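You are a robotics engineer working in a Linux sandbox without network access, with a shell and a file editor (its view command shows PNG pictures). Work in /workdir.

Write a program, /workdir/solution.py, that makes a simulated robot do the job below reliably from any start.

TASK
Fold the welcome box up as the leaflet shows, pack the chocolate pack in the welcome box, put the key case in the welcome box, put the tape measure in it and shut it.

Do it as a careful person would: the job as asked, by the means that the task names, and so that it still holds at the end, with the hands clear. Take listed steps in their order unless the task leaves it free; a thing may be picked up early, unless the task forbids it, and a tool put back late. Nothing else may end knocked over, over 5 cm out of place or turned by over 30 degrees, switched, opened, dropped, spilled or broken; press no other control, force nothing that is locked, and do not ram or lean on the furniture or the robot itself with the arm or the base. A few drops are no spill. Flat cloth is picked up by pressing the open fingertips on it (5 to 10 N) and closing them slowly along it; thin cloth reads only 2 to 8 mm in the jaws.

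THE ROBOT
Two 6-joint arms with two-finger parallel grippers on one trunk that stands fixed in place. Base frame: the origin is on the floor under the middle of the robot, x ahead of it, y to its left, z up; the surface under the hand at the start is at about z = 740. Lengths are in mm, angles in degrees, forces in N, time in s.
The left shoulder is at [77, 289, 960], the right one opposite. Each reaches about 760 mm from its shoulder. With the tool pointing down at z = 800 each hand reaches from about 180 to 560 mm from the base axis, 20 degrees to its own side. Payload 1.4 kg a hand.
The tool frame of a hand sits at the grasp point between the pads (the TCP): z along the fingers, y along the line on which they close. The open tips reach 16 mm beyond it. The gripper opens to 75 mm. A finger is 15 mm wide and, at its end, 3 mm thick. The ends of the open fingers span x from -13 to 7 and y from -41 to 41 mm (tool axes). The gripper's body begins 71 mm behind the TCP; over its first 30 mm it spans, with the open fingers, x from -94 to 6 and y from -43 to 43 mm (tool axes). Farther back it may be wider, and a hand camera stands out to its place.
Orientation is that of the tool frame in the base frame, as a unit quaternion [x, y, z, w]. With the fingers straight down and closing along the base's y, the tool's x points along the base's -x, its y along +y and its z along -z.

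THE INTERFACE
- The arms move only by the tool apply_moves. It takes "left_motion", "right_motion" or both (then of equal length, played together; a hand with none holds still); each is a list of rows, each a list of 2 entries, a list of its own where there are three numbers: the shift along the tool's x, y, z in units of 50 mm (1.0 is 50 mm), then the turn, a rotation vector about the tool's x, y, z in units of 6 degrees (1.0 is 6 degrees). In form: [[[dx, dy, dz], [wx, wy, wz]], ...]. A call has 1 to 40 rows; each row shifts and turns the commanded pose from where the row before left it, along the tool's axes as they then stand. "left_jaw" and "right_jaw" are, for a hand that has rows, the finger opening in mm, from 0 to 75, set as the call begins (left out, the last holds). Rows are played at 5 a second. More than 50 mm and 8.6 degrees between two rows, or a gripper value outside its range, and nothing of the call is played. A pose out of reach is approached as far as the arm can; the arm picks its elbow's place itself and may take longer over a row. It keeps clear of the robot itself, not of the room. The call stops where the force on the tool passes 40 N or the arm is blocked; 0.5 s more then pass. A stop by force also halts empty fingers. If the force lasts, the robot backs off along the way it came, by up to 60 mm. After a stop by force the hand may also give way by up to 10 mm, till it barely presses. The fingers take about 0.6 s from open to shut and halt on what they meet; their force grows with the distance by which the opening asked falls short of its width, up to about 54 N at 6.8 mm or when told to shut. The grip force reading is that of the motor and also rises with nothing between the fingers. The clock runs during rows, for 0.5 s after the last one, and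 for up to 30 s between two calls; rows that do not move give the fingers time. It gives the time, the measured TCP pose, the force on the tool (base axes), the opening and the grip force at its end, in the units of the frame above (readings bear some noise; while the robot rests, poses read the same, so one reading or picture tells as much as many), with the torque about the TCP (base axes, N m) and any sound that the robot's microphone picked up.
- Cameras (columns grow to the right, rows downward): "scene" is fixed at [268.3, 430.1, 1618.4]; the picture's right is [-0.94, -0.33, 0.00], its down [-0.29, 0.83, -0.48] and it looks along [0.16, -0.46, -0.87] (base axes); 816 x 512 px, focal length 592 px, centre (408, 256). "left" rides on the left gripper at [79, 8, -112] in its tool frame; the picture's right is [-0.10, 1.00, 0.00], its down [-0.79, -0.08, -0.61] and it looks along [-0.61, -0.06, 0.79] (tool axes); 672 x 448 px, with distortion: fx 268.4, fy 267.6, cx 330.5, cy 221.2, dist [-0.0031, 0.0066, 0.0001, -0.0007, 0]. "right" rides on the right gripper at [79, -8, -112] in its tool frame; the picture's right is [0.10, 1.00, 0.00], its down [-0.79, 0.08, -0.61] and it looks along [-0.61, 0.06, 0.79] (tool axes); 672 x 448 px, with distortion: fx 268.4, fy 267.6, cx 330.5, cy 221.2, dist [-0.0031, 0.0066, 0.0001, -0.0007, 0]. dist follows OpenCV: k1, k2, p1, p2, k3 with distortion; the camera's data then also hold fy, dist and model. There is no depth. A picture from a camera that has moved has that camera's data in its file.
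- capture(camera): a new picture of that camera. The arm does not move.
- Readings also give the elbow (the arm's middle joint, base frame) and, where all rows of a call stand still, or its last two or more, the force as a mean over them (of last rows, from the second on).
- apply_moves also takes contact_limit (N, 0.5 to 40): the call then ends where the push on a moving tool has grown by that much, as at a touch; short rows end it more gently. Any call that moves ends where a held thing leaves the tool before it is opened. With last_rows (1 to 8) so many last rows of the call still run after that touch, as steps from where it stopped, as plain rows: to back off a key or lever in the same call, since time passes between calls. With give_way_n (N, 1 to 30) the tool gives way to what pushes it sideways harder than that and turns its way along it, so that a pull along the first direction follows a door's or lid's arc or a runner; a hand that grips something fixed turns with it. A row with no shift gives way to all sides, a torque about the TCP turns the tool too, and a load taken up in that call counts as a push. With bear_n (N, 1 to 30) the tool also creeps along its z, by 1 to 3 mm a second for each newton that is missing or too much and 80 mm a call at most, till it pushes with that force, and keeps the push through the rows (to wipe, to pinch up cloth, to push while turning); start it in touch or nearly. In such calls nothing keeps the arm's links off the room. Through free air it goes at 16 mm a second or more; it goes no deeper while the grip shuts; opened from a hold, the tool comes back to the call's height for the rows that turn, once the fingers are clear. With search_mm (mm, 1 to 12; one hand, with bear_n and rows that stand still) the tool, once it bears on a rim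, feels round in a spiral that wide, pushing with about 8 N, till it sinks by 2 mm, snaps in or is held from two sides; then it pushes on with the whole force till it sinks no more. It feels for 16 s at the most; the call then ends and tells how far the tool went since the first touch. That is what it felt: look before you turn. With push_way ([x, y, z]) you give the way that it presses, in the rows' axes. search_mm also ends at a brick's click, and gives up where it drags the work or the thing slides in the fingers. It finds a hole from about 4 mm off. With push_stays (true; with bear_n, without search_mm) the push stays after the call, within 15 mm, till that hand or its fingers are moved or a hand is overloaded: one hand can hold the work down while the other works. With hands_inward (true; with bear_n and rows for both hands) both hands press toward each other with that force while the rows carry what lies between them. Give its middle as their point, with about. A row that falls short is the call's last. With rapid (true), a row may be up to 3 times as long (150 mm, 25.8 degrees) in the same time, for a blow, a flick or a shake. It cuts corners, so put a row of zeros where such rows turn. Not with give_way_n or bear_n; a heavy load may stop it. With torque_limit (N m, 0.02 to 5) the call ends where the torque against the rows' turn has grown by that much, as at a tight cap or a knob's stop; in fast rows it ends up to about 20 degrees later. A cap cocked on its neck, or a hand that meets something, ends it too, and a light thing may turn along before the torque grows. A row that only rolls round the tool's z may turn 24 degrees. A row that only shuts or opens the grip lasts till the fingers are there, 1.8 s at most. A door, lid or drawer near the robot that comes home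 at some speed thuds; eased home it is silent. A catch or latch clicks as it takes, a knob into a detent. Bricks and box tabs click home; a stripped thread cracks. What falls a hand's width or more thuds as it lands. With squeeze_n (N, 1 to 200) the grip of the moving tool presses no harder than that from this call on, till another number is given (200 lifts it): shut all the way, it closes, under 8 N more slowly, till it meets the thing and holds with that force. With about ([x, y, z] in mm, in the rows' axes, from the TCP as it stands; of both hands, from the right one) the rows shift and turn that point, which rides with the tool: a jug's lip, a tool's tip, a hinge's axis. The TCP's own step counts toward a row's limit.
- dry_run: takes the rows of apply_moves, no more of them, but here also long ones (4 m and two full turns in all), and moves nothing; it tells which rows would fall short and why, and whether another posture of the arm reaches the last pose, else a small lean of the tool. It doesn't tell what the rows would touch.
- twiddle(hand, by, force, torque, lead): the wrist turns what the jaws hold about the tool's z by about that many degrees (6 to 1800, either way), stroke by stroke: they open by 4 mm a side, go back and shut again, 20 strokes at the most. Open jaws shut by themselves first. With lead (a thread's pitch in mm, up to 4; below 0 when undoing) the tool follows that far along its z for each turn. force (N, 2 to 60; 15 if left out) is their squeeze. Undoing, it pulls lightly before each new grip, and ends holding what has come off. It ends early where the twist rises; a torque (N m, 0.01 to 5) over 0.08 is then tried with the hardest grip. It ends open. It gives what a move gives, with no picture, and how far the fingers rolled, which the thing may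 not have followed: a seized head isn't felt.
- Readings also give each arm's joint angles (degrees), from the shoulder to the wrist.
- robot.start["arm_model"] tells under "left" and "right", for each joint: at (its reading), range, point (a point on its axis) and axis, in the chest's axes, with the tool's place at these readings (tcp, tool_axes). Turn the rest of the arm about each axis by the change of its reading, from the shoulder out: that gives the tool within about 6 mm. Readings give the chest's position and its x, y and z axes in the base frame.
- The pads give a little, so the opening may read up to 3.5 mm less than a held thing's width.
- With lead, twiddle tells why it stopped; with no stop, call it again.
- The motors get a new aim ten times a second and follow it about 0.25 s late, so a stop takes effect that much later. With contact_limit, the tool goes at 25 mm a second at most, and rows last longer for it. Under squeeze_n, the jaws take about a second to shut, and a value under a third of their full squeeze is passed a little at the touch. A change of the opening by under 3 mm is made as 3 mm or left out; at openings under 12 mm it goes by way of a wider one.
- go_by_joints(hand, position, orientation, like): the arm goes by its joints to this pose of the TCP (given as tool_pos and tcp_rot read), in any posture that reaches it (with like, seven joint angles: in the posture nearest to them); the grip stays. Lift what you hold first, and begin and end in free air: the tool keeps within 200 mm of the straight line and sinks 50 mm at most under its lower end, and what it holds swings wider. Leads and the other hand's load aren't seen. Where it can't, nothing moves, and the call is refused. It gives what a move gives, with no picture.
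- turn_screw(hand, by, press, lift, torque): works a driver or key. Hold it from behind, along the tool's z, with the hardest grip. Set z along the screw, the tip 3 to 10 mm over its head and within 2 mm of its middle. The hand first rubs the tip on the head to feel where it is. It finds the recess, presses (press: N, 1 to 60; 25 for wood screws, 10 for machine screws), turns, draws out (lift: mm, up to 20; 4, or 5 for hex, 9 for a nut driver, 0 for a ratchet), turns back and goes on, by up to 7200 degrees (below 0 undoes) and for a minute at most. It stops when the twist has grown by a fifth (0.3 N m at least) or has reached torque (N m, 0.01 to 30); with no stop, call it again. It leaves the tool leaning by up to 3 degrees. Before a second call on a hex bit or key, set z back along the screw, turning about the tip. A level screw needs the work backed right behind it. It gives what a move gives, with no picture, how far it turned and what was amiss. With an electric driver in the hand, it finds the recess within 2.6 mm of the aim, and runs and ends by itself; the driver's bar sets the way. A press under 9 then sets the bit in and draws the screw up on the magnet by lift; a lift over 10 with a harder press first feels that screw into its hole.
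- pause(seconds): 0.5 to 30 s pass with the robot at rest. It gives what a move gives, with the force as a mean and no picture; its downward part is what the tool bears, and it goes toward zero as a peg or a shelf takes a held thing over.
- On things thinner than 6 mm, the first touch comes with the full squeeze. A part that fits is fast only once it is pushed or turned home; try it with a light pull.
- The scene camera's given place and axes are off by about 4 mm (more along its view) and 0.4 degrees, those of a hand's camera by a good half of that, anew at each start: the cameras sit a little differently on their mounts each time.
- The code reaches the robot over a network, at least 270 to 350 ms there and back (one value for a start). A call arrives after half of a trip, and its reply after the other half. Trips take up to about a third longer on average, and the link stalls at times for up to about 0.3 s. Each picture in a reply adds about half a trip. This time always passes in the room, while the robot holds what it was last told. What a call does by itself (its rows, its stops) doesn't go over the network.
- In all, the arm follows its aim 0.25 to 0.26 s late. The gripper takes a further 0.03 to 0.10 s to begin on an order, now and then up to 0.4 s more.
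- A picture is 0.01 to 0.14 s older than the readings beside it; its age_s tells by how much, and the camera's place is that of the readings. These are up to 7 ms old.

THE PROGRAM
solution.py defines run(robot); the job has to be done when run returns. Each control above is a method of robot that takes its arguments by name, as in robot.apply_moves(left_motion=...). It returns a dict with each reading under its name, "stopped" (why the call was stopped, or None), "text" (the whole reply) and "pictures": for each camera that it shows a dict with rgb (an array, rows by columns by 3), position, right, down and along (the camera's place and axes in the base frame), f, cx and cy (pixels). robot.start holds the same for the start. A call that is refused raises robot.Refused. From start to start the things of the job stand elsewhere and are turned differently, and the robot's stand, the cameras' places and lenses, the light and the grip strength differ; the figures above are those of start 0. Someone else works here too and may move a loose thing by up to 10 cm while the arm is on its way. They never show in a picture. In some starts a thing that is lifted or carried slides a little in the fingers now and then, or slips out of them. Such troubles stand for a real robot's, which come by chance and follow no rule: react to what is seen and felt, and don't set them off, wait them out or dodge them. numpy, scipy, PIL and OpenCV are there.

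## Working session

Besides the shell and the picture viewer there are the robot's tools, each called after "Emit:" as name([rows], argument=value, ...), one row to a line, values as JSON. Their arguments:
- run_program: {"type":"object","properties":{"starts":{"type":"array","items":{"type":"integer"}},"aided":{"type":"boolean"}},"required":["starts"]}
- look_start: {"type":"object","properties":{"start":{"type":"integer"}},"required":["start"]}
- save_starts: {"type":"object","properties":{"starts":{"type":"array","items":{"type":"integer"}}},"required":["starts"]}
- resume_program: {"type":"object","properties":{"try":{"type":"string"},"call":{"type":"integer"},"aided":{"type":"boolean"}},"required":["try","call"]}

Start 0 reads:
time_s: 0.0
left_tool_pos: [316.8, 109.4, 981.2]
left_tcp_rot: [0.002, 1.0, -0.004, 0.006]
left_force: [0.1, -0.1, -0.1]
left_torque: [0.0, -0.02, 0.01]
left_grip_width: 74.9
left_grip_force: 0.0
left_joint angles: [32.3, 17.8, 0.0, 83.6, 77.8, 89.9, 32.2]
left_elbow: [144.9, 246.1, 1210.8]
right_tool_pos: [309.4, -123.8, 951.9]
right_tcp_rot: [-0.002, 1.0, 0.003, -0.001]
right_force: [0.0, 0.5, -0.5]
right_torque: [-0.01, -0.01, 0.03]
right_grip_width: 74.9
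right_grip_force: 0.0
right_joint angles: [30.9, 15.6, 0.0, 93.2, 71.2, 89.7, 30.7]
right_elbow: [138.2, -253.0, 1213.9]
chest position: [0.3, 0.0, 960.1]
chest axes: [[1.0, -0.0004, 0.0], [0.0004, 1.0, 0.0], [0.0, 0.0, 1.0]]
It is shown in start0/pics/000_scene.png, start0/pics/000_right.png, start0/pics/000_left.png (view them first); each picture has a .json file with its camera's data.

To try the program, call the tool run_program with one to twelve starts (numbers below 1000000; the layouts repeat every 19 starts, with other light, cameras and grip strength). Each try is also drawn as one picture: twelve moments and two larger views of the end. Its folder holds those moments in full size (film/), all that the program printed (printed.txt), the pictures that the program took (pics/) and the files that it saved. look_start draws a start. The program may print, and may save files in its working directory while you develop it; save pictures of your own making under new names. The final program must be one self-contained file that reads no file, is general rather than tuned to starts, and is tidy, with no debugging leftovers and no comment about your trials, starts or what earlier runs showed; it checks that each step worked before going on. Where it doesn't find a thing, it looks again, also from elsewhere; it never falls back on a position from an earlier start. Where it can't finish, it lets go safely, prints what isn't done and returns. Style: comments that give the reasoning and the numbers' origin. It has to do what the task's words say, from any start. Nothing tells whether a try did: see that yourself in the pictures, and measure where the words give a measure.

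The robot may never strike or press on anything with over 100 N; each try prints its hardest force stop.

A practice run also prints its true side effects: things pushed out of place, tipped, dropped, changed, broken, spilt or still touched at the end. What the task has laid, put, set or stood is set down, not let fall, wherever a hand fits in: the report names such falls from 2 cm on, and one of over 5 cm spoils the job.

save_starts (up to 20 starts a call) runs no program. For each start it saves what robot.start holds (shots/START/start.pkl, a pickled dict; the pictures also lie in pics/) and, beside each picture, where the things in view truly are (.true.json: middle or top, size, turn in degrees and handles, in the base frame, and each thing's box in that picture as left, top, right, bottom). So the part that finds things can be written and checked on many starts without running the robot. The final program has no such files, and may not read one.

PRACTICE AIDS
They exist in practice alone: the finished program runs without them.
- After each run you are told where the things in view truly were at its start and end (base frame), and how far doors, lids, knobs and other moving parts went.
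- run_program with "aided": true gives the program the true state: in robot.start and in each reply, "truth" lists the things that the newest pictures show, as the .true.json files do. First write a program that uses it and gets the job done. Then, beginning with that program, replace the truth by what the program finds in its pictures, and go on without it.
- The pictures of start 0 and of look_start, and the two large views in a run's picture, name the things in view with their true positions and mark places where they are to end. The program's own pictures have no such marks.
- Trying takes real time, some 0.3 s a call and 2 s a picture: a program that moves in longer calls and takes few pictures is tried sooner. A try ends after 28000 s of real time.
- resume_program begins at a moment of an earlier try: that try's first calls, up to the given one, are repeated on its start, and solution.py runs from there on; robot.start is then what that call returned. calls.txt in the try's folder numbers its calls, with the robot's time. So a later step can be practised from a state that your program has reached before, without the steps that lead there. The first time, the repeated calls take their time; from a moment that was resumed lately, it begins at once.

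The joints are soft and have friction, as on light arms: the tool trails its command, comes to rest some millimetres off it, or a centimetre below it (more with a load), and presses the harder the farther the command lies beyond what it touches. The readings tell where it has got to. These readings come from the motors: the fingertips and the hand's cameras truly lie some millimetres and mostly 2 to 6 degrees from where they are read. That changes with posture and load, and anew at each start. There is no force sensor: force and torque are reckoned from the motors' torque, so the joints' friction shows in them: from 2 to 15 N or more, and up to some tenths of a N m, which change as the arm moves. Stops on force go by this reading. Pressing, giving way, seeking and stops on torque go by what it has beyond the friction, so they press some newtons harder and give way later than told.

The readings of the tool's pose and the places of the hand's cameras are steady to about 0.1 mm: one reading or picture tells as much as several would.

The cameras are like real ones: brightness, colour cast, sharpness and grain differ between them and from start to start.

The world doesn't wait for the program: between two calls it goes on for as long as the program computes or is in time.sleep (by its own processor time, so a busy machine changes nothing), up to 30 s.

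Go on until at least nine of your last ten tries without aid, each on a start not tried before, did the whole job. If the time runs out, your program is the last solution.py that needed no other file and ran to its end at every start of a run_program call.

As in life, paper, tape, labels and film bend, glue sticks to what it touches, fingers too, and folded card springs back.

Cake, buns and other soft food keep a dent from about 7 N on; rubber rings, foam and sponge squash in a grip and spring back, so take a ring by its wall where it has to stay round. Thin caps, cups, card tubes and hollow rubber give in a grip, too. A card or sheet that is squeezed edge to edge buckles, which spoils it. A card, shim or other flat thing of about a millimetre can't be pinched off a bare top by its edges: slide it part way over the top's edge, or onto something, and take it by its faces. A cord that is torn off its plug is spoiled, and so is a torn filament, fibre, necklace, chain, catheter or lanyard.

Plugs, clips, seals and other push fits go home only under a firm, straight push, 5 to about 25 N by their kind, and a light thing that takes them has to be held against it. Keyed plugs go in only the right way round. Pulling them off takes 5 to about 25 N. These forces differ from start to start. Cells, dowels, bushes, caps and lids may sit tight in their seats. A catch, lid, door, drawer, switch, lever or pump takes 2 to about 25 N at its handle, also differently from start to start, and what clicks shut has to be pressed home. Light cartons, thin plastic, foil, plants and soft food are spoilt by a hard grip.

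```bash
cd /workdir; ls -laR . | head -50; cat start0/pics/*.json; nproc; free -g; python3 -V; pip list 2>/dev/null
```

```text
.:
total 16
drwxr-xr-x  4 agent agent 4096 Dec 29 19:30 .
drwxr-xr-x 22 root  root  4096 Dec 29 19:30 ..
drwxr-xr-x  2 agent agent 4096 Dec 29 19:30 pics
drwxr-xr-x  3 agent agent 4096 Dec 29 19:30 start0

./pics:
total 8
drwxr-xr-x 2 agent agent 4096 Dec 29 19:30 .
drwxr-xr-x 4 agent agent 4096 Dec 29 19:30 ..

./start0:
total 12
drwxr-xr-x 3 agent agent 4096 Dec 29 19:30 .
drwxr-xr-x 4 agent agent 4096 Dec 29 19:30 ..
drwxr-xr-x 2 agent agent 4096 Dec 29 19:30 pics

./start0/pics:
total 1488
drwxr-xr-x 2 agent agent   4096 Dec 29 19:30 .
drwxr-xr-x 3 agent agent   4096 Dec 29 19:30 ..
-rw-r--r-- 1 agent agent    276 Jan  1  1970 000_left.json
-rw-r--r-- 1 agent agent 468298 Jan  1  1970 000_left.png
-rw-r--r-- 1 agent agent    275 Jan  1  1970 000_right.json
-rw-r--r-- 1 agent agent 407731 Jan  1  1970 000_right.png
-rw-r--r-- 1 agent agent    194 Jan  1  1970 000_scene.json
-rw-r--r-- 1 agent agent 619416 Jan  1  1970 000_scene.png
{"position": [236.8, 118.2, 1093.0], "right": [0.0996, 0.995, -0.0082], "down": [0.7798, -0.0729, 0.6218], "along": [0.6181, -0.0683, -0.7831], "f": 268.4, "cx": 330.5, "cy": 221.2, "fy": 267.6, "dist": [-0.0031, 0.0066, 0.0001, -0.0007, 0], "model": "radial", "age_s": 0.023}{"position": [230.0, -131.8, 1063.7], "right": [-0.1016, 0.9948, 0.0039], "down": [0.7879, 0.0781, 0.6108], "along": [0.6074, 0.0652, -0.7918], "f": 268.4, "cx": 330.5, "cy": 221.2, "fy": 267.6, "dist": [-0.0031, 0.0066, 0.0001, -0.0007, 0], "model": "radial", "age_s": 0.02}{"position": [268.3, 430.1, 1618.4], "right": [-0.9439, -0.3303, 0.0], "down": [-0.289, 0.8258, -0.4843], "along": [0.16, -0.4571, -0.8749], "f": 591.8, "cx": 408.0, "cy":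 256.0, "age_s": 0.097}2
               total        used        free      shared  buff/cache   available
Mem:               3           0           3           0           0           3
Swap:              0           0           0
Python 3.13.15
```

View /workdir/start0/pics/000_scene.png

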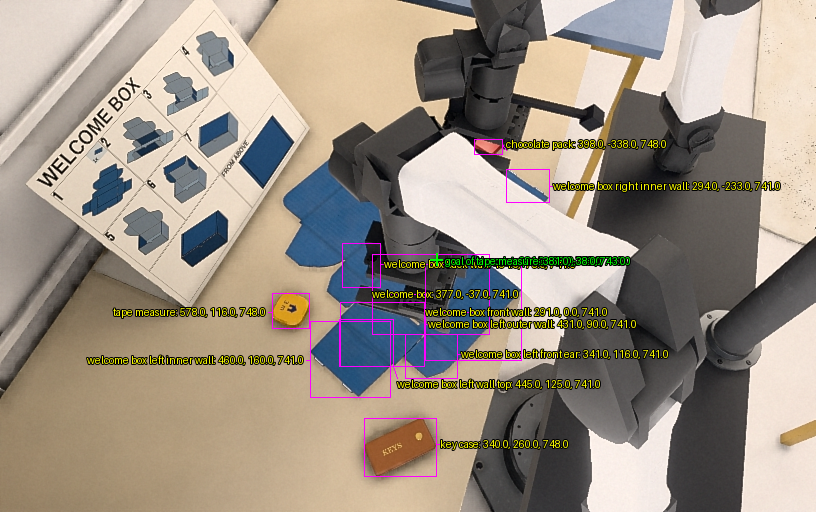

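View /workdir/start0/pics/000_left.png

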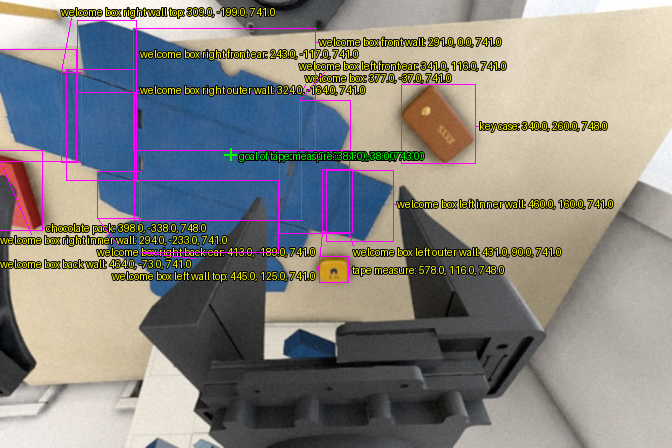

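View /workdir/start0/pics/000_right.png

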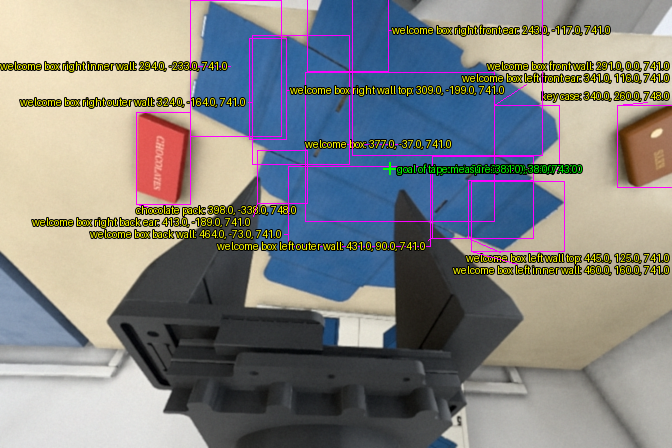

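Emit:
save_starts(starts=[0,1,2,3,4,5,6,7,8,9,10,11,12,13,14,15,16,17,18])

```text
shots/0: start.pkl, pics/000_scene.true.json, pics/000_right.true.json, pics/000_left.true.json
shots/1: start.pkl, pics/000_scene.true.json, pics/000_right.true.json, pics/000_left.true.json
shots/2: start.pkl, pics/000_scene.true.json, pics/000_right.true.json, pics/000_left.true.json
shots/3: start.pkl, pics/000_scene.true.json, pics/000_right.true.json, pics/000_left.true.json
shots/4: start.pkl, pics/000_scene.true.json, pics/000_right.true.json, pics/000_left.true.json
shots/5: start.pkl, pics/000_scene.true.json, pics/000_right.true.json, pics/000_left.true.json
shots/6: start.pkl, pics/000_scene.true.json, pics/000_right.true.json, pics/000_left.true.json
shots/7: start.pkl, pics/000_scene.true.json, pics/000_right.true.json, pics/000_left.true.json
shots/8: start.pkl, pics/000_scene.true.json, pics/000_right.true.json, pics/000_left.true.json
shots/9: start.pkl, pics/000_scene.true.json, pics/000_right.true.json, pics/000_left.true.json
shots/10: start.pkl, pics/000_scene.true.json, pics/000_right.true.json, pics/000_left.true.json
shots/11: start.pkl, pics/000_scene.true.json, pics/000_right.true.json, pics/000_left.true.json
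shots/12: start.pkl, pics/000_scene.true.json, pics/000_right.true.json, pics/000_left.true.json
shots/13: start.pkl, pics/000_scene.true.json, pics/000_right.true.json, pics/000_left.true.json
shots/14: start.pkl, pics/000_scene.true.json, pics/000_right.true.json, pics/000_left.true.json
shots/15: start.pkl, pics/000_scene.true.json, pics/000_right.true.json, pics/000_left.true.json
shots/16: start.pkl, pics/000_scene.true.json, pics/000_right.true.json, pics/000_left.true.json
shots/17: start.pkl, pics/000_scene.true.json, pics/000_right.true.json, pics/000_left.true.json
shots/18: start.pkl, pics/000_scene.true.json, pics/000_right.true.json, pics/000_left.true.json
```

```bash
cd /workdir; ls -R shots/0; cat shots/0/pics/000_scene.true.json; echo; cat shots/0/pics/000_right.true.json; echo; python3 -c "
import pickle
d=pickle.load(open('shots/0/start.pkl','rb'))
for k,v in d.items():
    if k=='pictures':
        for c,p in v.items(): print(c,{a:(b if a!='rgb' else b.shape) for a,b in p.items()})
    else: print(k,':',v)
"
```

```text
shots/0:
pics
start.pkl

shots/0/pics:
000_left.json
000_left.png
000_left.true.json
000_right.json
000_right.png
000_right.true.json
000_scene.json
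000_scene.png
000_scene.true.json
{"time_s": 0.0, "things": [{"name": "welcome box", "centre": [377.0, -37.0, 741.0], "size": [206.0, 118.0, 3.0], "yaw": -113.0, "tilt": 0, "foot_top_z": [740.0, 743.0], "box": [372, 254, 489, 334]}, {"name": "chocolate pack", "centre": [398.0, -338.0, 748.0], "size": [110.0, 50.0, 16.0], "yaw": -22.0, "tilt": 0, "foot_top_z": [740.0, 756.0], "box": [474, 139, 502, 154]}, {"name": "welcome box inside", "top": [381.0, -38.0, 743.0], "size": [162.0, 91.0], "yaw": -113.0}, {"name": "key case", "centre": [340.0, 260.0, 748.0], "size": [95.0, 48.0, 16.0], "yaw": -136.0, "tilt": 0, "foot_top_z": [740.0, 756.0], "box": [364, 418, 436, 476]}, {"name": "tape measure", "centre": [578.0, 116.0, 748.0], "size": [52.0, 52.0, 16.0], "yaw": 88.0, "tilt": 0, "foot_top_z": [740.0, 756.0], "box": [272, 293, 309, 328]}, {"name": "welcome box right outer wall", "centre": [324.0, -164.0, 741.0], "moves": "turns", "axis": [-0.92, 0.39, 0.0], "pivot": [337.0, -132.0, 741.0], "now": -0.0, "shut_open": [90.0, 0.0]}, {"name": "welcome box right front ear", "centre": [243.0, -117.0, 741.0], "handles": [[239.0, -138.0, 741.0]], "moves": "turns", "axis": [-0.92, 0.39, 0.0], "pivot": [252.0, -92.0, 741.0], "now": -0.0, "shut_open": [90.0, 0.0]}, {"name": "welcome box right wall top", "centre": [309.0, -199.0, 741.0], "moves": "turns", "axis": [-0.92, 0.39, 0.0], "pivot": [310.0, -195.0, 741.0], "now": 0.0, "shut_open": [90.0, 0.0]}, {"name": "welcome box right inner wall", "centre": [294.0, -233.0, 741.0], "handles": [[284.0, -257.0, 741.0]], "moves": "turns", "axis": [-0.92, 0.39, 0.0], "pivot": [308.0, -202.0, 741.0], "now": 0.0, "shut_open": [90.0, 0.0], "box": [506, 169, 549, 202]}, {"name": "welcome box left front ear", "centre": [341.0, 116.0, 741.0], "handles":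 [[353.0, 133.0, 741.0]], "moves": "turns", "axis": [0.92, -0.39, 0.0], "pivot": [329.0, 92.0, 741.0], "now": -0.0, "shut_open": [90.0, 0.0], "box": [405, 334, 457, 378]}, {"name": "welcome box right back ear", "centre": [413.0, -189.0, 741.0], "handles": [[401.0, -206.0, 741.0]], "moves": "turns", "axis": [-0.92, 0.39, 0.0], "pivot": [425.0, -165.0, 741.0], "now": 0.0, "shut_open": [90.0, 0.0]}, {"name": "welcome box front wall", "centre": [291.0, 0.0, 741.0], "moves": "turns", "axis": [0.39, 0.92, 0.0], "pivot": [323.0, -14.0, 741.0], "now": 0.0, "shut_open": [90.0, 0.0], "box": [425, 264, 521, 360]}, {"name": "welcome box back wall", "centre": [464.0, -73.0, 741.0], "moves": "turns", "axis": [-0.39, -0.92, 0.0], "pivot": [432.0, -60.0, 741.0], "now": -0.0, "shut_open": [90.0, 0.0], "box": [342, 243, 380, 287]}, {"name": "welcome box left outer wall", "centre": [431.0, 90.0, 741.0], "moves": "turns", "axis": [0.92, -0.39, 0.0], "pivot": [417.0, 58.0, 741.0], "now": -0.0, "shut_open": [90.0, 0.0], "box": [340, 302, 424, 366]}, {"name": "welcome box left wall top", "centre": [445.0, 125.0, 741.0], "moves": "turns", "axis": [0.92, -0.39, 0.0], "pivot": [444.0, 122.0, 741.0], "now": 0.0, "shut_open": [90.0, 0.0], "box": [339, 319, 393, 366]}, {"name": "welcome box left inner wall", "centre": [460.0, 160.0, 741.0], "handles": [[470.0, 184.0, 741.0]], "moves": "turns", "axis": [0.92, -0.39, 0.0], "pivot": [447.0, 128.0, 741.0], "now": 0.0, "shut_open": [90.0, 0.0], "box": [310, 321, 390, 397]}]}
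{"time_s": 0.0, "things": [{"name": "welcome box", "centre": [377.0, -37.0, 741.0], "size": [206.0, 118.0, 3.0], "yaw": -113.0, "tilt": 0, "foot_top_z": [740.0, 743.0], "box": [305, 72, 494, 221]}, {"name": "chocolate pack", "centre": [398.0, -338.0, 748.0], "size": [110.0, 50.0, 16.0], "yaw": -22.0, "tilt": 0, "foot_top_z": [740.0, 756.0], "box": [136, 112, 190, 204]}, {"name": "welcome box inside", "top": [381.0, -38.0, 743.0], "size": [162.0, 91.0], "yaw": -113.0}, {"name": "key case", "centre": [340.0, 260.0, 748.0], "size": [95.0, 48.0, 16.0], "yaw": -136.0, "tilt": 0, "foot_top_z": [740.0, 756.0], "box": [617, 105, 678, 187]}, {"name": "tape measure", "centre": [578.0, 116.0, 748.0], "size": [52.0, 52.0, 16.0], "yaw": 88.0, "tilt": 0, "foot_top_z": [740.0, 756.0]}, {"name": "welcome box right outer wall", "centre": [324.0, -164.0, 741.0], "moves": "turns", "axis": [-0.92, 0.39, 0.0], "pivot": [337.0, -132.0, 741.0], "now": -0.0, "shut_open": [90.0, 0.0], "box": [252, 35, 349, 164]}, {"name": "welcome box right front ear", "centre": [243.0, -117.0, 741.0], "handles": [[239.0, -138.0, 741.0]], "moves": "turns", "axis": [-0.92, 0.39, 0.0], "pivot": [252.0, -92.0, 741.0], "now": -0.0, "shut_open": [90.0, 0.0], "box": [307, -7, 388, 71]}, {"name": "welcome box right wall top", "centre": [309.0, -199.0, 741.0], "moves": "turns", "axis": [-0.92, 0.39, 0.0], "pivot": [310.0, -195.0, 741.0], "now": 0.0, "shut_open": [90.0, 0.0], "box": [249, 38, 286, 139]}, {"name": "welcome box right inner wall", "centre": [294.0, -233.0, 741.0], "handles": [[284.0, -257.0, 741.0]], "moves": "turns", "axis": [-0.92, 0.39, 0.0], "pivot": [308.0, -202.0, 741.0], "now": 0.0, "shut_open": [90.0, 0.0], "box": [190, 0, 281, 136]}, {"name": "welcome box left front ear", "centre": [341.0, 116.0, 741.0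], "handles": [[353.0, 133.0, 741.0]], "moves": "turns", "axis": [0.92, -0.39, 0.0], "pivot": [329.0, 92.0, 741.0], "now": -0.0, "shut_open": [90.0, 0.0], "box": [494, 105, 559, 170]}, {"name": "welcome box right back ear", "centre": [413.0, -189.0, 741.0], "handles": [[401.0, -206.0, 741.0]], "moves": "turns", "axis": [-0.92, 0.39, 0.0], "pivot": [425.0, -165.0, 741.0], "now": 0.0, "shut_open": [90.0, 0.0], "box": [257, 150, 307, 203]}, {"name": "welcome box front wall", "centre": [291.0, 0.0, 741.0], "moves": "turns", "axis": [0.39, 0.92, 0.0], "pivot": [323.0, -14.0, 741.0], "now": 0.0, "shut_open": [90.0, 0.0], "box": [352, -3, 542, 155]}, {"name": "welcome box back wall", "centre": [464.0, -73.0, 741.0], "moves": "turns", "axis": [-0.39, -0.92, 0.0], "pivot": [432.0, -60.0, 741.0], "now": -0.0, "shut_open": [90.0, 0.0], "box": [288, 166, 430, 246]}, {"name": "welcome box left outer wall", "centre": [431.0, 90.0, 741.0], "moves": "turns", "axis": [0.92, -0.39, 0.0], "pivot": [417.0, 58.0, 741.0], "now": -0.0, "shut_open": [90.0, 0.0], "box": [432, 156, 533, 238]}, {"name": "welcome box left wall top", "centre": [445.0, 125.0, 741.0], "moves": "turns", "axis": [0.92, -0.39, 0.0], "pivot": [444.0, 122.0, 741.0], "now": 0.0, "shut_open": [90.0, 0.0], "box": [468, 180, 533, 238]}, {"name": "welcome box left inner wall", "centre": [460.0, 160.0, 741.0], "handles": [[470.0, 184.0, 741.0]], "moves": "turns", "axis": [0.92, -0.39, 0.0], "pivot": [447.0, 128.0, 741.0], "now": 0.0, "shut_open": [90.0, 0.0], "box": [471, 181, 564, 251]}]}
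stopped : None
text : time_s: 0.0
left_tool_pos: [316.8, 109.4, 981.2]
left_tcp_rot: [0.002, 1.0, -0.004, 0.006]
left_force: [0.1, -0.1, -0.1]
left_torque: [0.0, -0.02, 0.01]
left_grip_width: 74.9
left_grip_force: 0.0
left_joint angles: [32.3, 17.8, 0.0, 83.6, 77.8, 89.9, 32.2]
left_elbow: [144.9, 246.1, 1210.8]
right_tool_pos: [309.4, -123.8, 951.9]
right_tcp_rot: [-0.002, 1.0, 0.003, -0.001]
right_force: [0.0, 0.5, -0.5]
right_torque: [-0.01, -0.01, 0.03]
right_grip_width: 74.9
right_grip_force: 0.0
right_joint angles: [30.9, 15.6, 0.0, 93.2, 71.2, 89.7, 30.7]
right_elbow: [138.2, -253.0, 1213.9]
chest position: [0.3, 0.0, 960.1]
chest axes: [[1.0, -0.0004, 0.0], [0.0004, 1.0, 0.0], [0.0, 0.0, 1.0]]
time_s : 0.0
left_tool_pos : [316.8, 109.4, 981.2]
left_tcp_rot : [0.002, 1.0, -0.004, 0.006]
left_force : [0.1, -0.1, -0.1]
left_torque : [0.0, -0.02, 0.01]
left_grip_width : 74.9
left_grip_force : 0.0
left_joint angles : [32.3, 17.8, 0.0, 83.6, 77.8, 89.9, 32.2]
left_elbow : [144.9, 246.1, 1210.8]
right_tool_pos : [309.4, -123.8, 951.9]
right_tcp_rot : [-0.002, 1.0, 0.003, -0.001]
right_force : [0.0, 0.5, -0.5]
right_torque : [-0.01, -0.01, 0.03]
right_grip_width : 74.9
right_grip_force : 0.0
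right_joint angles : [30.9, 15.6, 0.0, 93.2, 71.2, 89.7, 30.7]
right_elbow : [138.2, -253.0, 1213.9]
chest position : [0.3, 0.0, 960.1]
chest axes : [[1.0, -0.0004, 0.0], [0.0004, 1.0, 0.0], [0.0, 0.0, 1.0]]
scene {'position': array([ 268.3,  430.1, 1618.4]), 'right': array([-0.9439, -0.3303,  0.    ]), 'down': array([-0.289 ,  0.8258, -0.4843]), 'along': array([ 0.16  , -0.4571, -0.8749]), 'f': 591.8, 'cx': 408.0, 'cy': 256.0, 'age_s': 0.097, 'rgb': (512, 816, 3)}
right {'position': array([ 230. , -131.8, 1063.7]), 'right': array([-0.1016,  0.9948,  0.0039]), 'down': array([0.7879, 0.0781, 0.6108]), 'along': array([ 0.6074,  0.0652, -0.7918]), 'f': 268.4, 'cx': 330.5, 'cy': 221.2, 'fy': 267.6, 'dist': array([-0.0031,  0.0066,  0.0001, -0.0007,  0.    ]), 'model': 'radial', 'age_s': 0.02, 'rgb': (448, 672, 3)}
left {'position': array([ 236.8,  118.2, 1093. ]), 'right': array([ 0.0996,  0.995 , -0.0082]), 'down': array([ 0.7798, -0.0729,  0.6218]), 'along': array([ 0.6181, -0.0683, -0.7831]), 'f': 268.4, 'cx': 330.5, 'cy': 221.2, 'fy': 267.6, 'dist': array([-0.0031,  0.0066,  0.0001, -0.0007,  0.    ]), 'model': 'radial', 'age_s': 0.023, 'rgb': (448, 672, 3)}
arm_model : {'left': {'at': [32.32, 17.76, 0.0, 83.61, 77.79, 89.94, 32.15], 'range': [[-148.0, 173.0], [-88.0, 118.0], [0.0, 0.0], [2.0, 175.0], [-88.0, 88.0], [2.0, 178.0], [-118.0, 118.0]], 'point': [[60.0, 300.0, -40.9], [76.9, 289.3, 0.0], [76.9, 289.3, 0.0], [144.9, 246.2, 251.4], [357.9, 111.5, 261.9], [392.2, 89.8, 188.5], [359.3, 110.7, 152.6]], 'axis': [[0.0, 0.0, -1.0], [0.5346, 0.8451, 0.0], [0.0, 0.0, 0.0], [0.5346, 0.8451, 0.0], [0.5346, 0.8451, 0.0], [0.845, -0.5345, 0.0146], [-0.0117, 0.0087, 0.9999]], 'slides': [False, False, False, False, False, False, False], 'tcp': [316.8, 109.6, 21.1], 'tool_axes':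 [[-0.9999, 0.0028, -0.0118], [0.0029, 1.0, -0.0086], [0.0117, -0.0087, -0.9999]]}, 'right': {'at': [30.91, 15.61, 0.0, 93.21, 71.16, 89.72, 30.72], 'range': [[-148.0, 173.0], [-88.0, 118.0], [0.0, 0.0], [2.0, 175.0], [-88.0, 88.0], [2.0, 178.0], [-118.0, 118.0]], 'point': [[60.0, -300.0, -40.9], [77.1, -289.7, 0.0], [77.1, -289.7, 0.0], [138.1, -253.2, 254.3], [353.7, -124.1, 232.0], [387.6, -103.9, 158.1], [353.6, -124.0, 122.7]], 'axis': [[0.0, 0.0, 1.0], [-0.5137, 0.858, 0.0], [0.0, 0.0, 0.0], [-0.5137, 0.858, 0.0], [-0.5137, 0.858, 0.0], [-0.858, -0.5137, -0.0005], [-0.0021, 0.0045, -1.0]], 'slides': [False, False, False, False, False, False, False], 'tcp': [309.4, -123.6, -8.2], 'tool_axes': [[-1.0, -0.0033, 0.0021], [-0.0033, 1.0, 0.0045], [-0.0021, 0.0045, -1.0]]}}
```

```bash
cd /workdir; python3 -c "
from PIL import Image
W,H=816,512
for n,r in enumerate([range(0,6),range(6,12),range(12,19)]):
    r=list(r)
    im=Image.new('RGB',(W*2,H*((len(r)+1)//2)))
    for i,s in enumerate(r):
        im.paste(Image.open(f'shots/{s}/pics/000_scene.png'),((i%2)*W,(i//2)*H))
    im.save(f'/tmp/m{n}.png')
"; python3 -c "
import numpy, scipy, cv2, PIL; print(numpy.__version__, scipy.__version__, cv2.__version__, PIL.__version__)
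import matplotlib"
```

```text
2.3.5 1.16.1 4.12.0 12.3.0Traceback (most recent call last):
  File "<string>", line 3, in <module>
    import matplotlib
ModuleNotFoundError: No module named 'matplotlib'
```

View /tmp/m0.png

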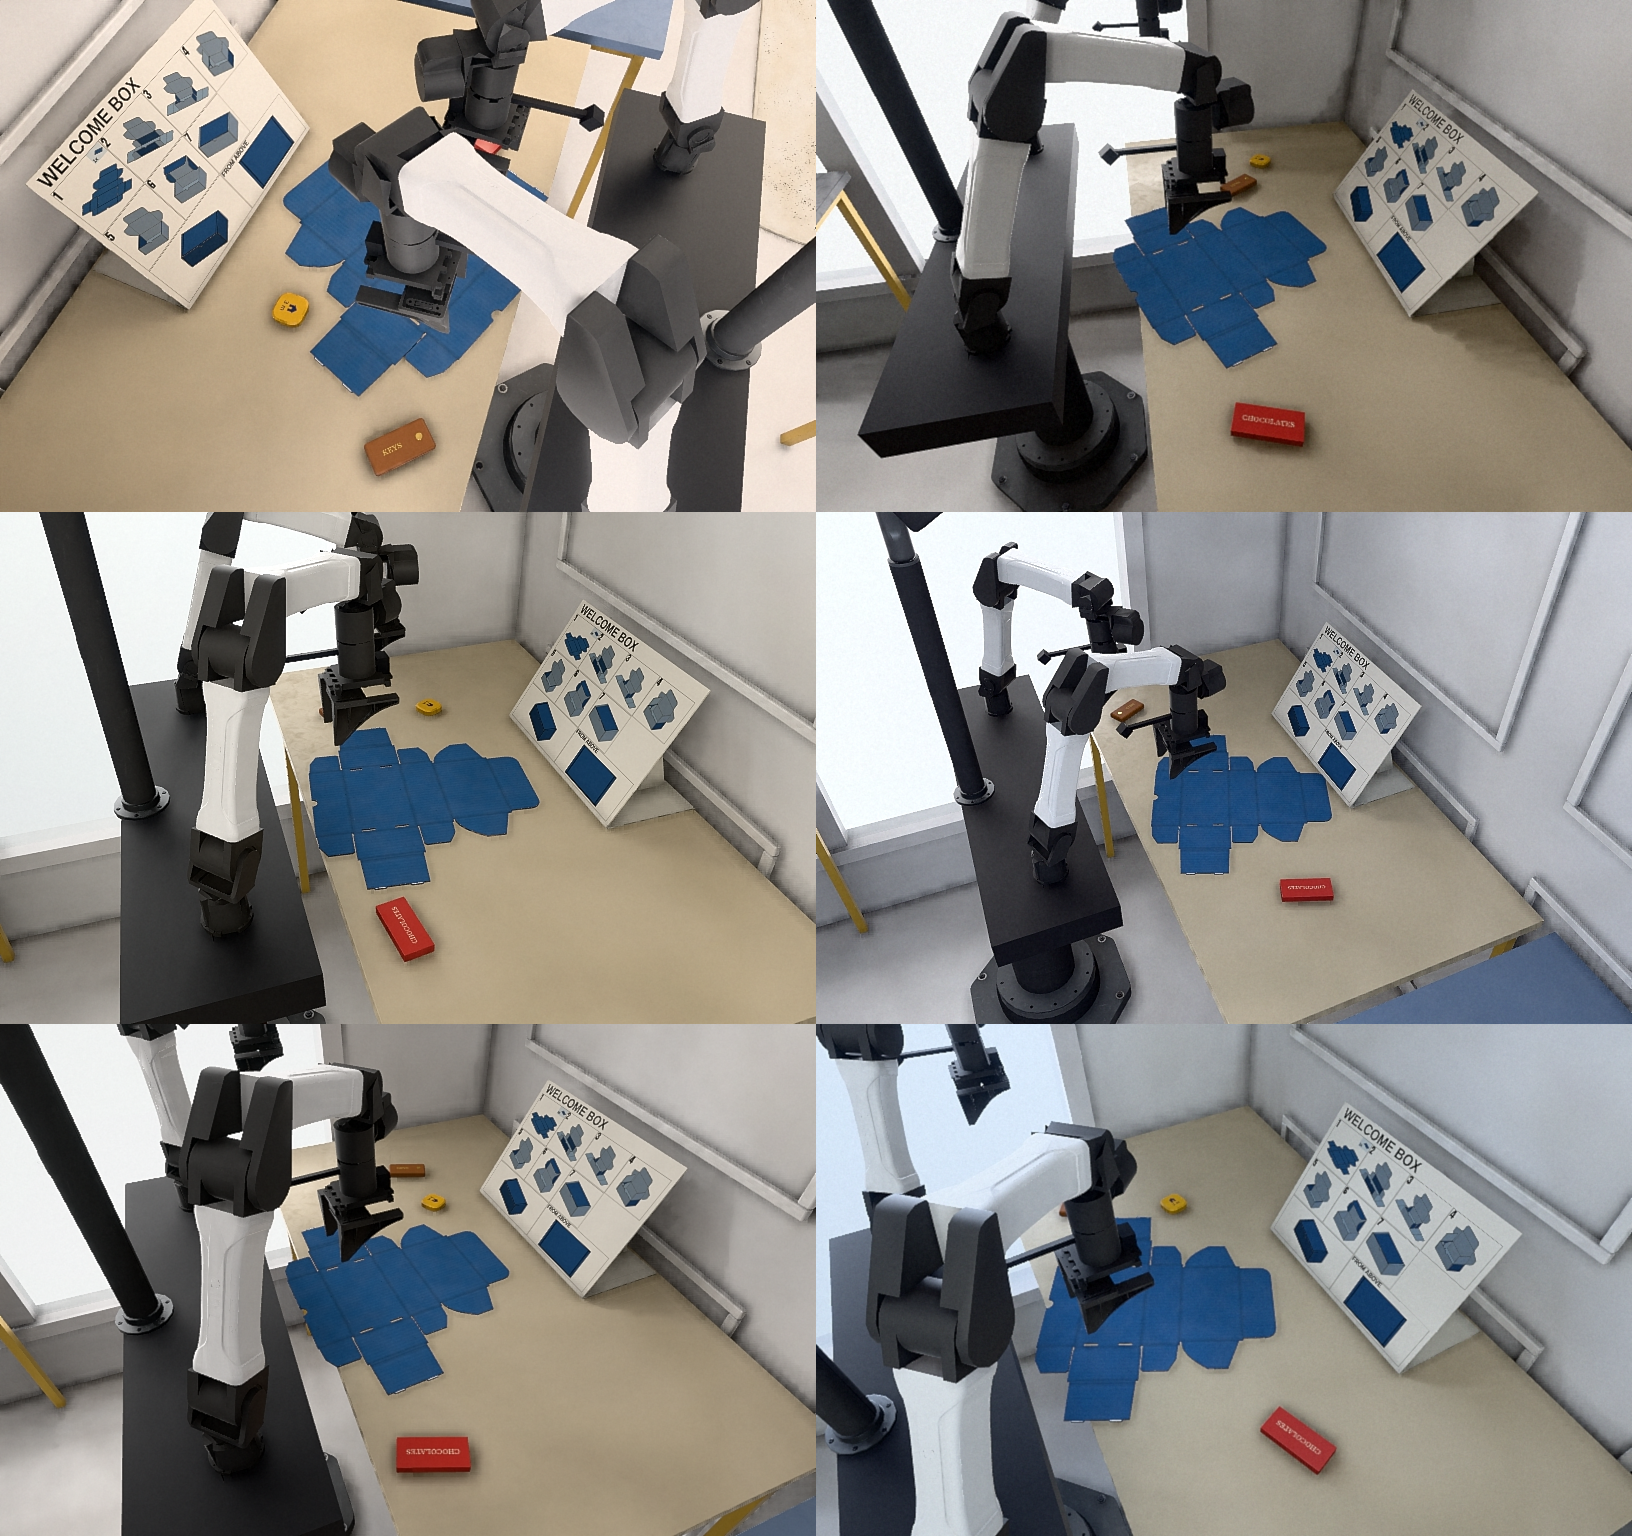

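```bash
cd /workdir; python3 -c "
import json
for s in range(19):
    th={}
    for c in ['scene','left','right']:
        for t in json.load(open(f'shots/{s}/pics/000_{c}.true.json'))['things']: th[t['name']]=t
    print(s, end=' ')
    for n in ['welcome box','chocolate pack','key case','tape measure']:
        t=th.get(n)
        print(n[:4], t and (t['centre'][:2],t['size'],t['yaw']), end=' | ')
    print([n for n in th if not n.startswith('welcome') and n not in ['chocolate pack','key case','tape measure']], th['welcome box']['foot_top_z'], th['welcome box inside']['size'])
"
python3 -c "
from PIL import Image
im=Image.open('/workdir/shots/0/pics/000_scene.png').crop((10,0,330,320)).resize((1280,1280),Image.LANCZOS).save('/tmp/leaf.png')"
```

```text
0 welc ([377.0, -37.0], [206.0, 118.0, 3.0], -113.0) | choc ([398.0, -338.0], [110.0, 50.0, 16.0], -22.0) | key  ([340.0, 260.0], [95.0, 48.0, 16.0], -136.0) | tape ([578.0, 116.0], [52.0, 52.0, 16.0], 88.0) | [] [740.0, 743.0] [162.0, 91.0]
1 welc ([394.0, -95.0], [206.0, 118.0, 3.0], -72.0) | choc ([463.0, -464.0], [110.0, 50.0, 16.0], -21.0) | key  ([566.0, 205.0], [95.0, 48.0, 16.0], 32.0) | tape ([651.0, 312.0], [52.0, 52.0, 16.0], -134.0) | [] [740.0, 743.0] [162.0, 91.0]
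2 welc ([370.0, 42.0], [206.0, 118.0, 3.0], -98.0) | choc ([313.0, -299.0], [110.0, 50.0, 16.0], 97.0) | key  ([379.0, 376.0], [95.0, 48.0, 16.0], -167.0) | tape ([575.0, 325.0], [52.0, 52.0, 16.0], -155.0) | [] [740.0, 743.0] [162.0, 91.0]
3 welc ([471.0, -100.0], [206.0, 118.0, 3.0], -112.0) | choc ([559.0, -461.0], [110.0, 50.0, 16.0], 159.0) | key  ([399.0, 314.0], [95.0, 48.0, 16.0], -151.0) | tape ([472.0, 198.0], [52.0, 52.0, 16.0], -135.0) | [] [740.0, 743.0] [162.0, 91.0]
4 welc ([330.0, 34.0], [206.0, 118.0, 3.0], -86.0) | choc ([320.0, -344.0], [110.0, 50.0, 16.0], 159.0) | key  ([581.0, 428.0], [95.0, 48.0, 16.0], -20.0) | tape ([587.0, 266.0], [52.0, 52.0, 16.0], -149.0) | [] [740.0, 743.0] [162.0, 91.0]
5 welc ([352.0, 148.0], [206.0, 118.0, 3.0], -116.0) | choc ([512.0, -251.0], [110.0, 50.0, 16.0], 112.0) | key  ([371.0, 472.0], [95.0, 48.0, 16.0], -120.0) | tape ([569.0, 359.0], [52.0, 52.0, 16.0], 15.0) | [] [740.0, 743.0] [162.0, 91.0]
6 welc ([368.0, -5.0], [206.0, 118.0, 3.0], -96.0) | choc ([411.0, -416.0], [110.0, 50.0, 16.0], -123.0) | key  ([436.0, 300.0], [95.0, 48.0, 16.0], 118.0) | tape ([299.0, 187.0], [52.0, 52.0, 16.0], -18.0) | [] [740.0, 743.0] [162.0, 91.0]
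7 welc ([355.0, -33.0], [206.0, 118.0, 3.0], -95.0) | choc ([352.0, -375.0], [110.0, 50.0, 16.0], -70.0) | key  ([415.0, 371.0], [95.0, 48.0, 16.0], -99.0) | tape ([477.0, 241.0], [52.0, 52.0, 16.0], -164.0) | [] [740.0, 743.0] [162.0, 91.0]
8 welc ([350.0, -25.0], [206.0, 118.0, 3.0], -85.0) | choc ([347.0, -386.0], [110.0, 50.0, 16.0], 97.0) | key  ([245.0, 184.0], [95.0, 48.0, 16.0], 92.0) | tape ([275.0, 328.0], [52.0, 52.0, 16.0], 81.0) | [] [740.0, 743.0] [162.0, 91.0]
9 welc ([336.0, 64.0], [206.0, 118.0, 3.0], -83.0) | choc ([487.0, -270.0], [110.0, 50.0, 16.0], -62.0) | key  ([304.0, 372.0], [95.0, 48.0, 16.0], 146.0) | tape ([524.0, 379.0], [52.0, 52.0, 16.0], -13.0) | [] [740.0, 743.0] [162.0, 91.0]
10 welc ([389.0, 30.0], [206.0, 118.0, 3.0], -75.0) | choc ([333.0, -318.0], [110.0, 50.0, 16.0], -169.0) | key  ([438.0, 363.0], [95.0, 48.0, 16.0], 176.0) | tape ([390.0, 494.0], [52.0, 52.0, 16.0], 154.0) | [] [740.0, 743.0] [162.0, 91.0]
11 welc ([361.0, 5.0], [206.0, 118.0, 3.0], -75.0) | choc ([364.0, -328.0], [110.0, 50.0, 16.0], -135.0) | key  ([660.0, 268.0], [95.0, 48.0, 16.0], 85.0) | tape ([501.0, 394.0], [52.0, 52.0, 16.0], -122.0) | [] [740.0, 743.0] [162.0, 91.0]
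12 welc ([400.0, -141.0], [206.0, 118.0, 3.0], -78.0) | choc ([462.0, -485.0], [110.0, 50.0, 16.0], -167.0) | key  ([412.0, 188.0], [95.0, 48.0, 16.0], 145.0) | tape ([579.0, 219.0], [52.0, 52.0, 16.0], 158.0) | [] [740.0, 743.0] [162.0, 91.0]
13 welc ([375.0, -6.0], [206.0, 118.0, 3.0], -123.0) | choc ([323.0, -543.0], [110.0, 50.0, 16.0], -45.0) | key  ([352.0, 263.0], [95.0, 48.0, 16.0], -52.0) | tape ([503.0, 276.0], [52.0, 52.0, 16.0], -90.0) | [] [740.0, 743.0] [162.0, 91.0]
14 welc ([383.0, -38.0], [206.0, 118.0, 3.0], -79.0) | choc ([417.0, -435.0], [110.0, 50.0, 16.0], -83.0) | key  ([359.0, 399.0], [95.0, 48.0, 16.0], 151.0) | tape ([543.0, 257.0], [52.0, 52.0, 16.0], 81.0) | [] [740.0, 743.0] [162.0, 91.0]
15 welc ([391.0, -114.0], [206.0, 118.0, 3.0], -115.0) | choc ([373.0, -454.0], [110.0, 50.0, 16.0], -47.0) | key  ([467.0, 248.0], [95.0, 48.0, 16.0], -39.0) | tape ([526.0, 130.0], [52.0, 52.0, 16.0], 97.0) | [] [740.0, 743.0] [162.0, 91.0]
16 welc ([460.0, -31.0], [206.0, 118.0, 3.0], -82.0) | choc ([462.0, -382.0], [110.0, 50.0, 16.0], 10.0) | key  ([684.0, 239.0], [95.0, 48.0, 16.0], -138.0) | tape ([435.0, 341.0], [52.0, 52.0, 16.0], -34.0) | [] [740.0, 743.0] [162.0, 91.0]
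17 welc ([402.0, -53.0], [206.0, 118.0, 3.0], -117.0) | choc ([491.0, -393.0], [110.0, 50.0, 16.0], 3.0) | key  ([288.0, 214.0], [95.0, 48.0, 16.0], 101.0) | tape ([464.0, 333.0], [52.0, 52.0, 16.0], -91.0) | [] [740.0, 743.0] [162.0, 91.0]
18 welc ([370.0, 1.0], [206.0, 118.0, 3.0], -63.0) | choc ([333.0, -336.0], [110.0, 50.0, 16.0], 11.0) | key  ([310.0, 341.0], [95.0, 48.0, 16.0], -13.0) | tape ([522.0, 310.0], [52.0, 52.0, 16.0], 135.0) | [] [740.0, 743.0] [162.0, 91.0]
```

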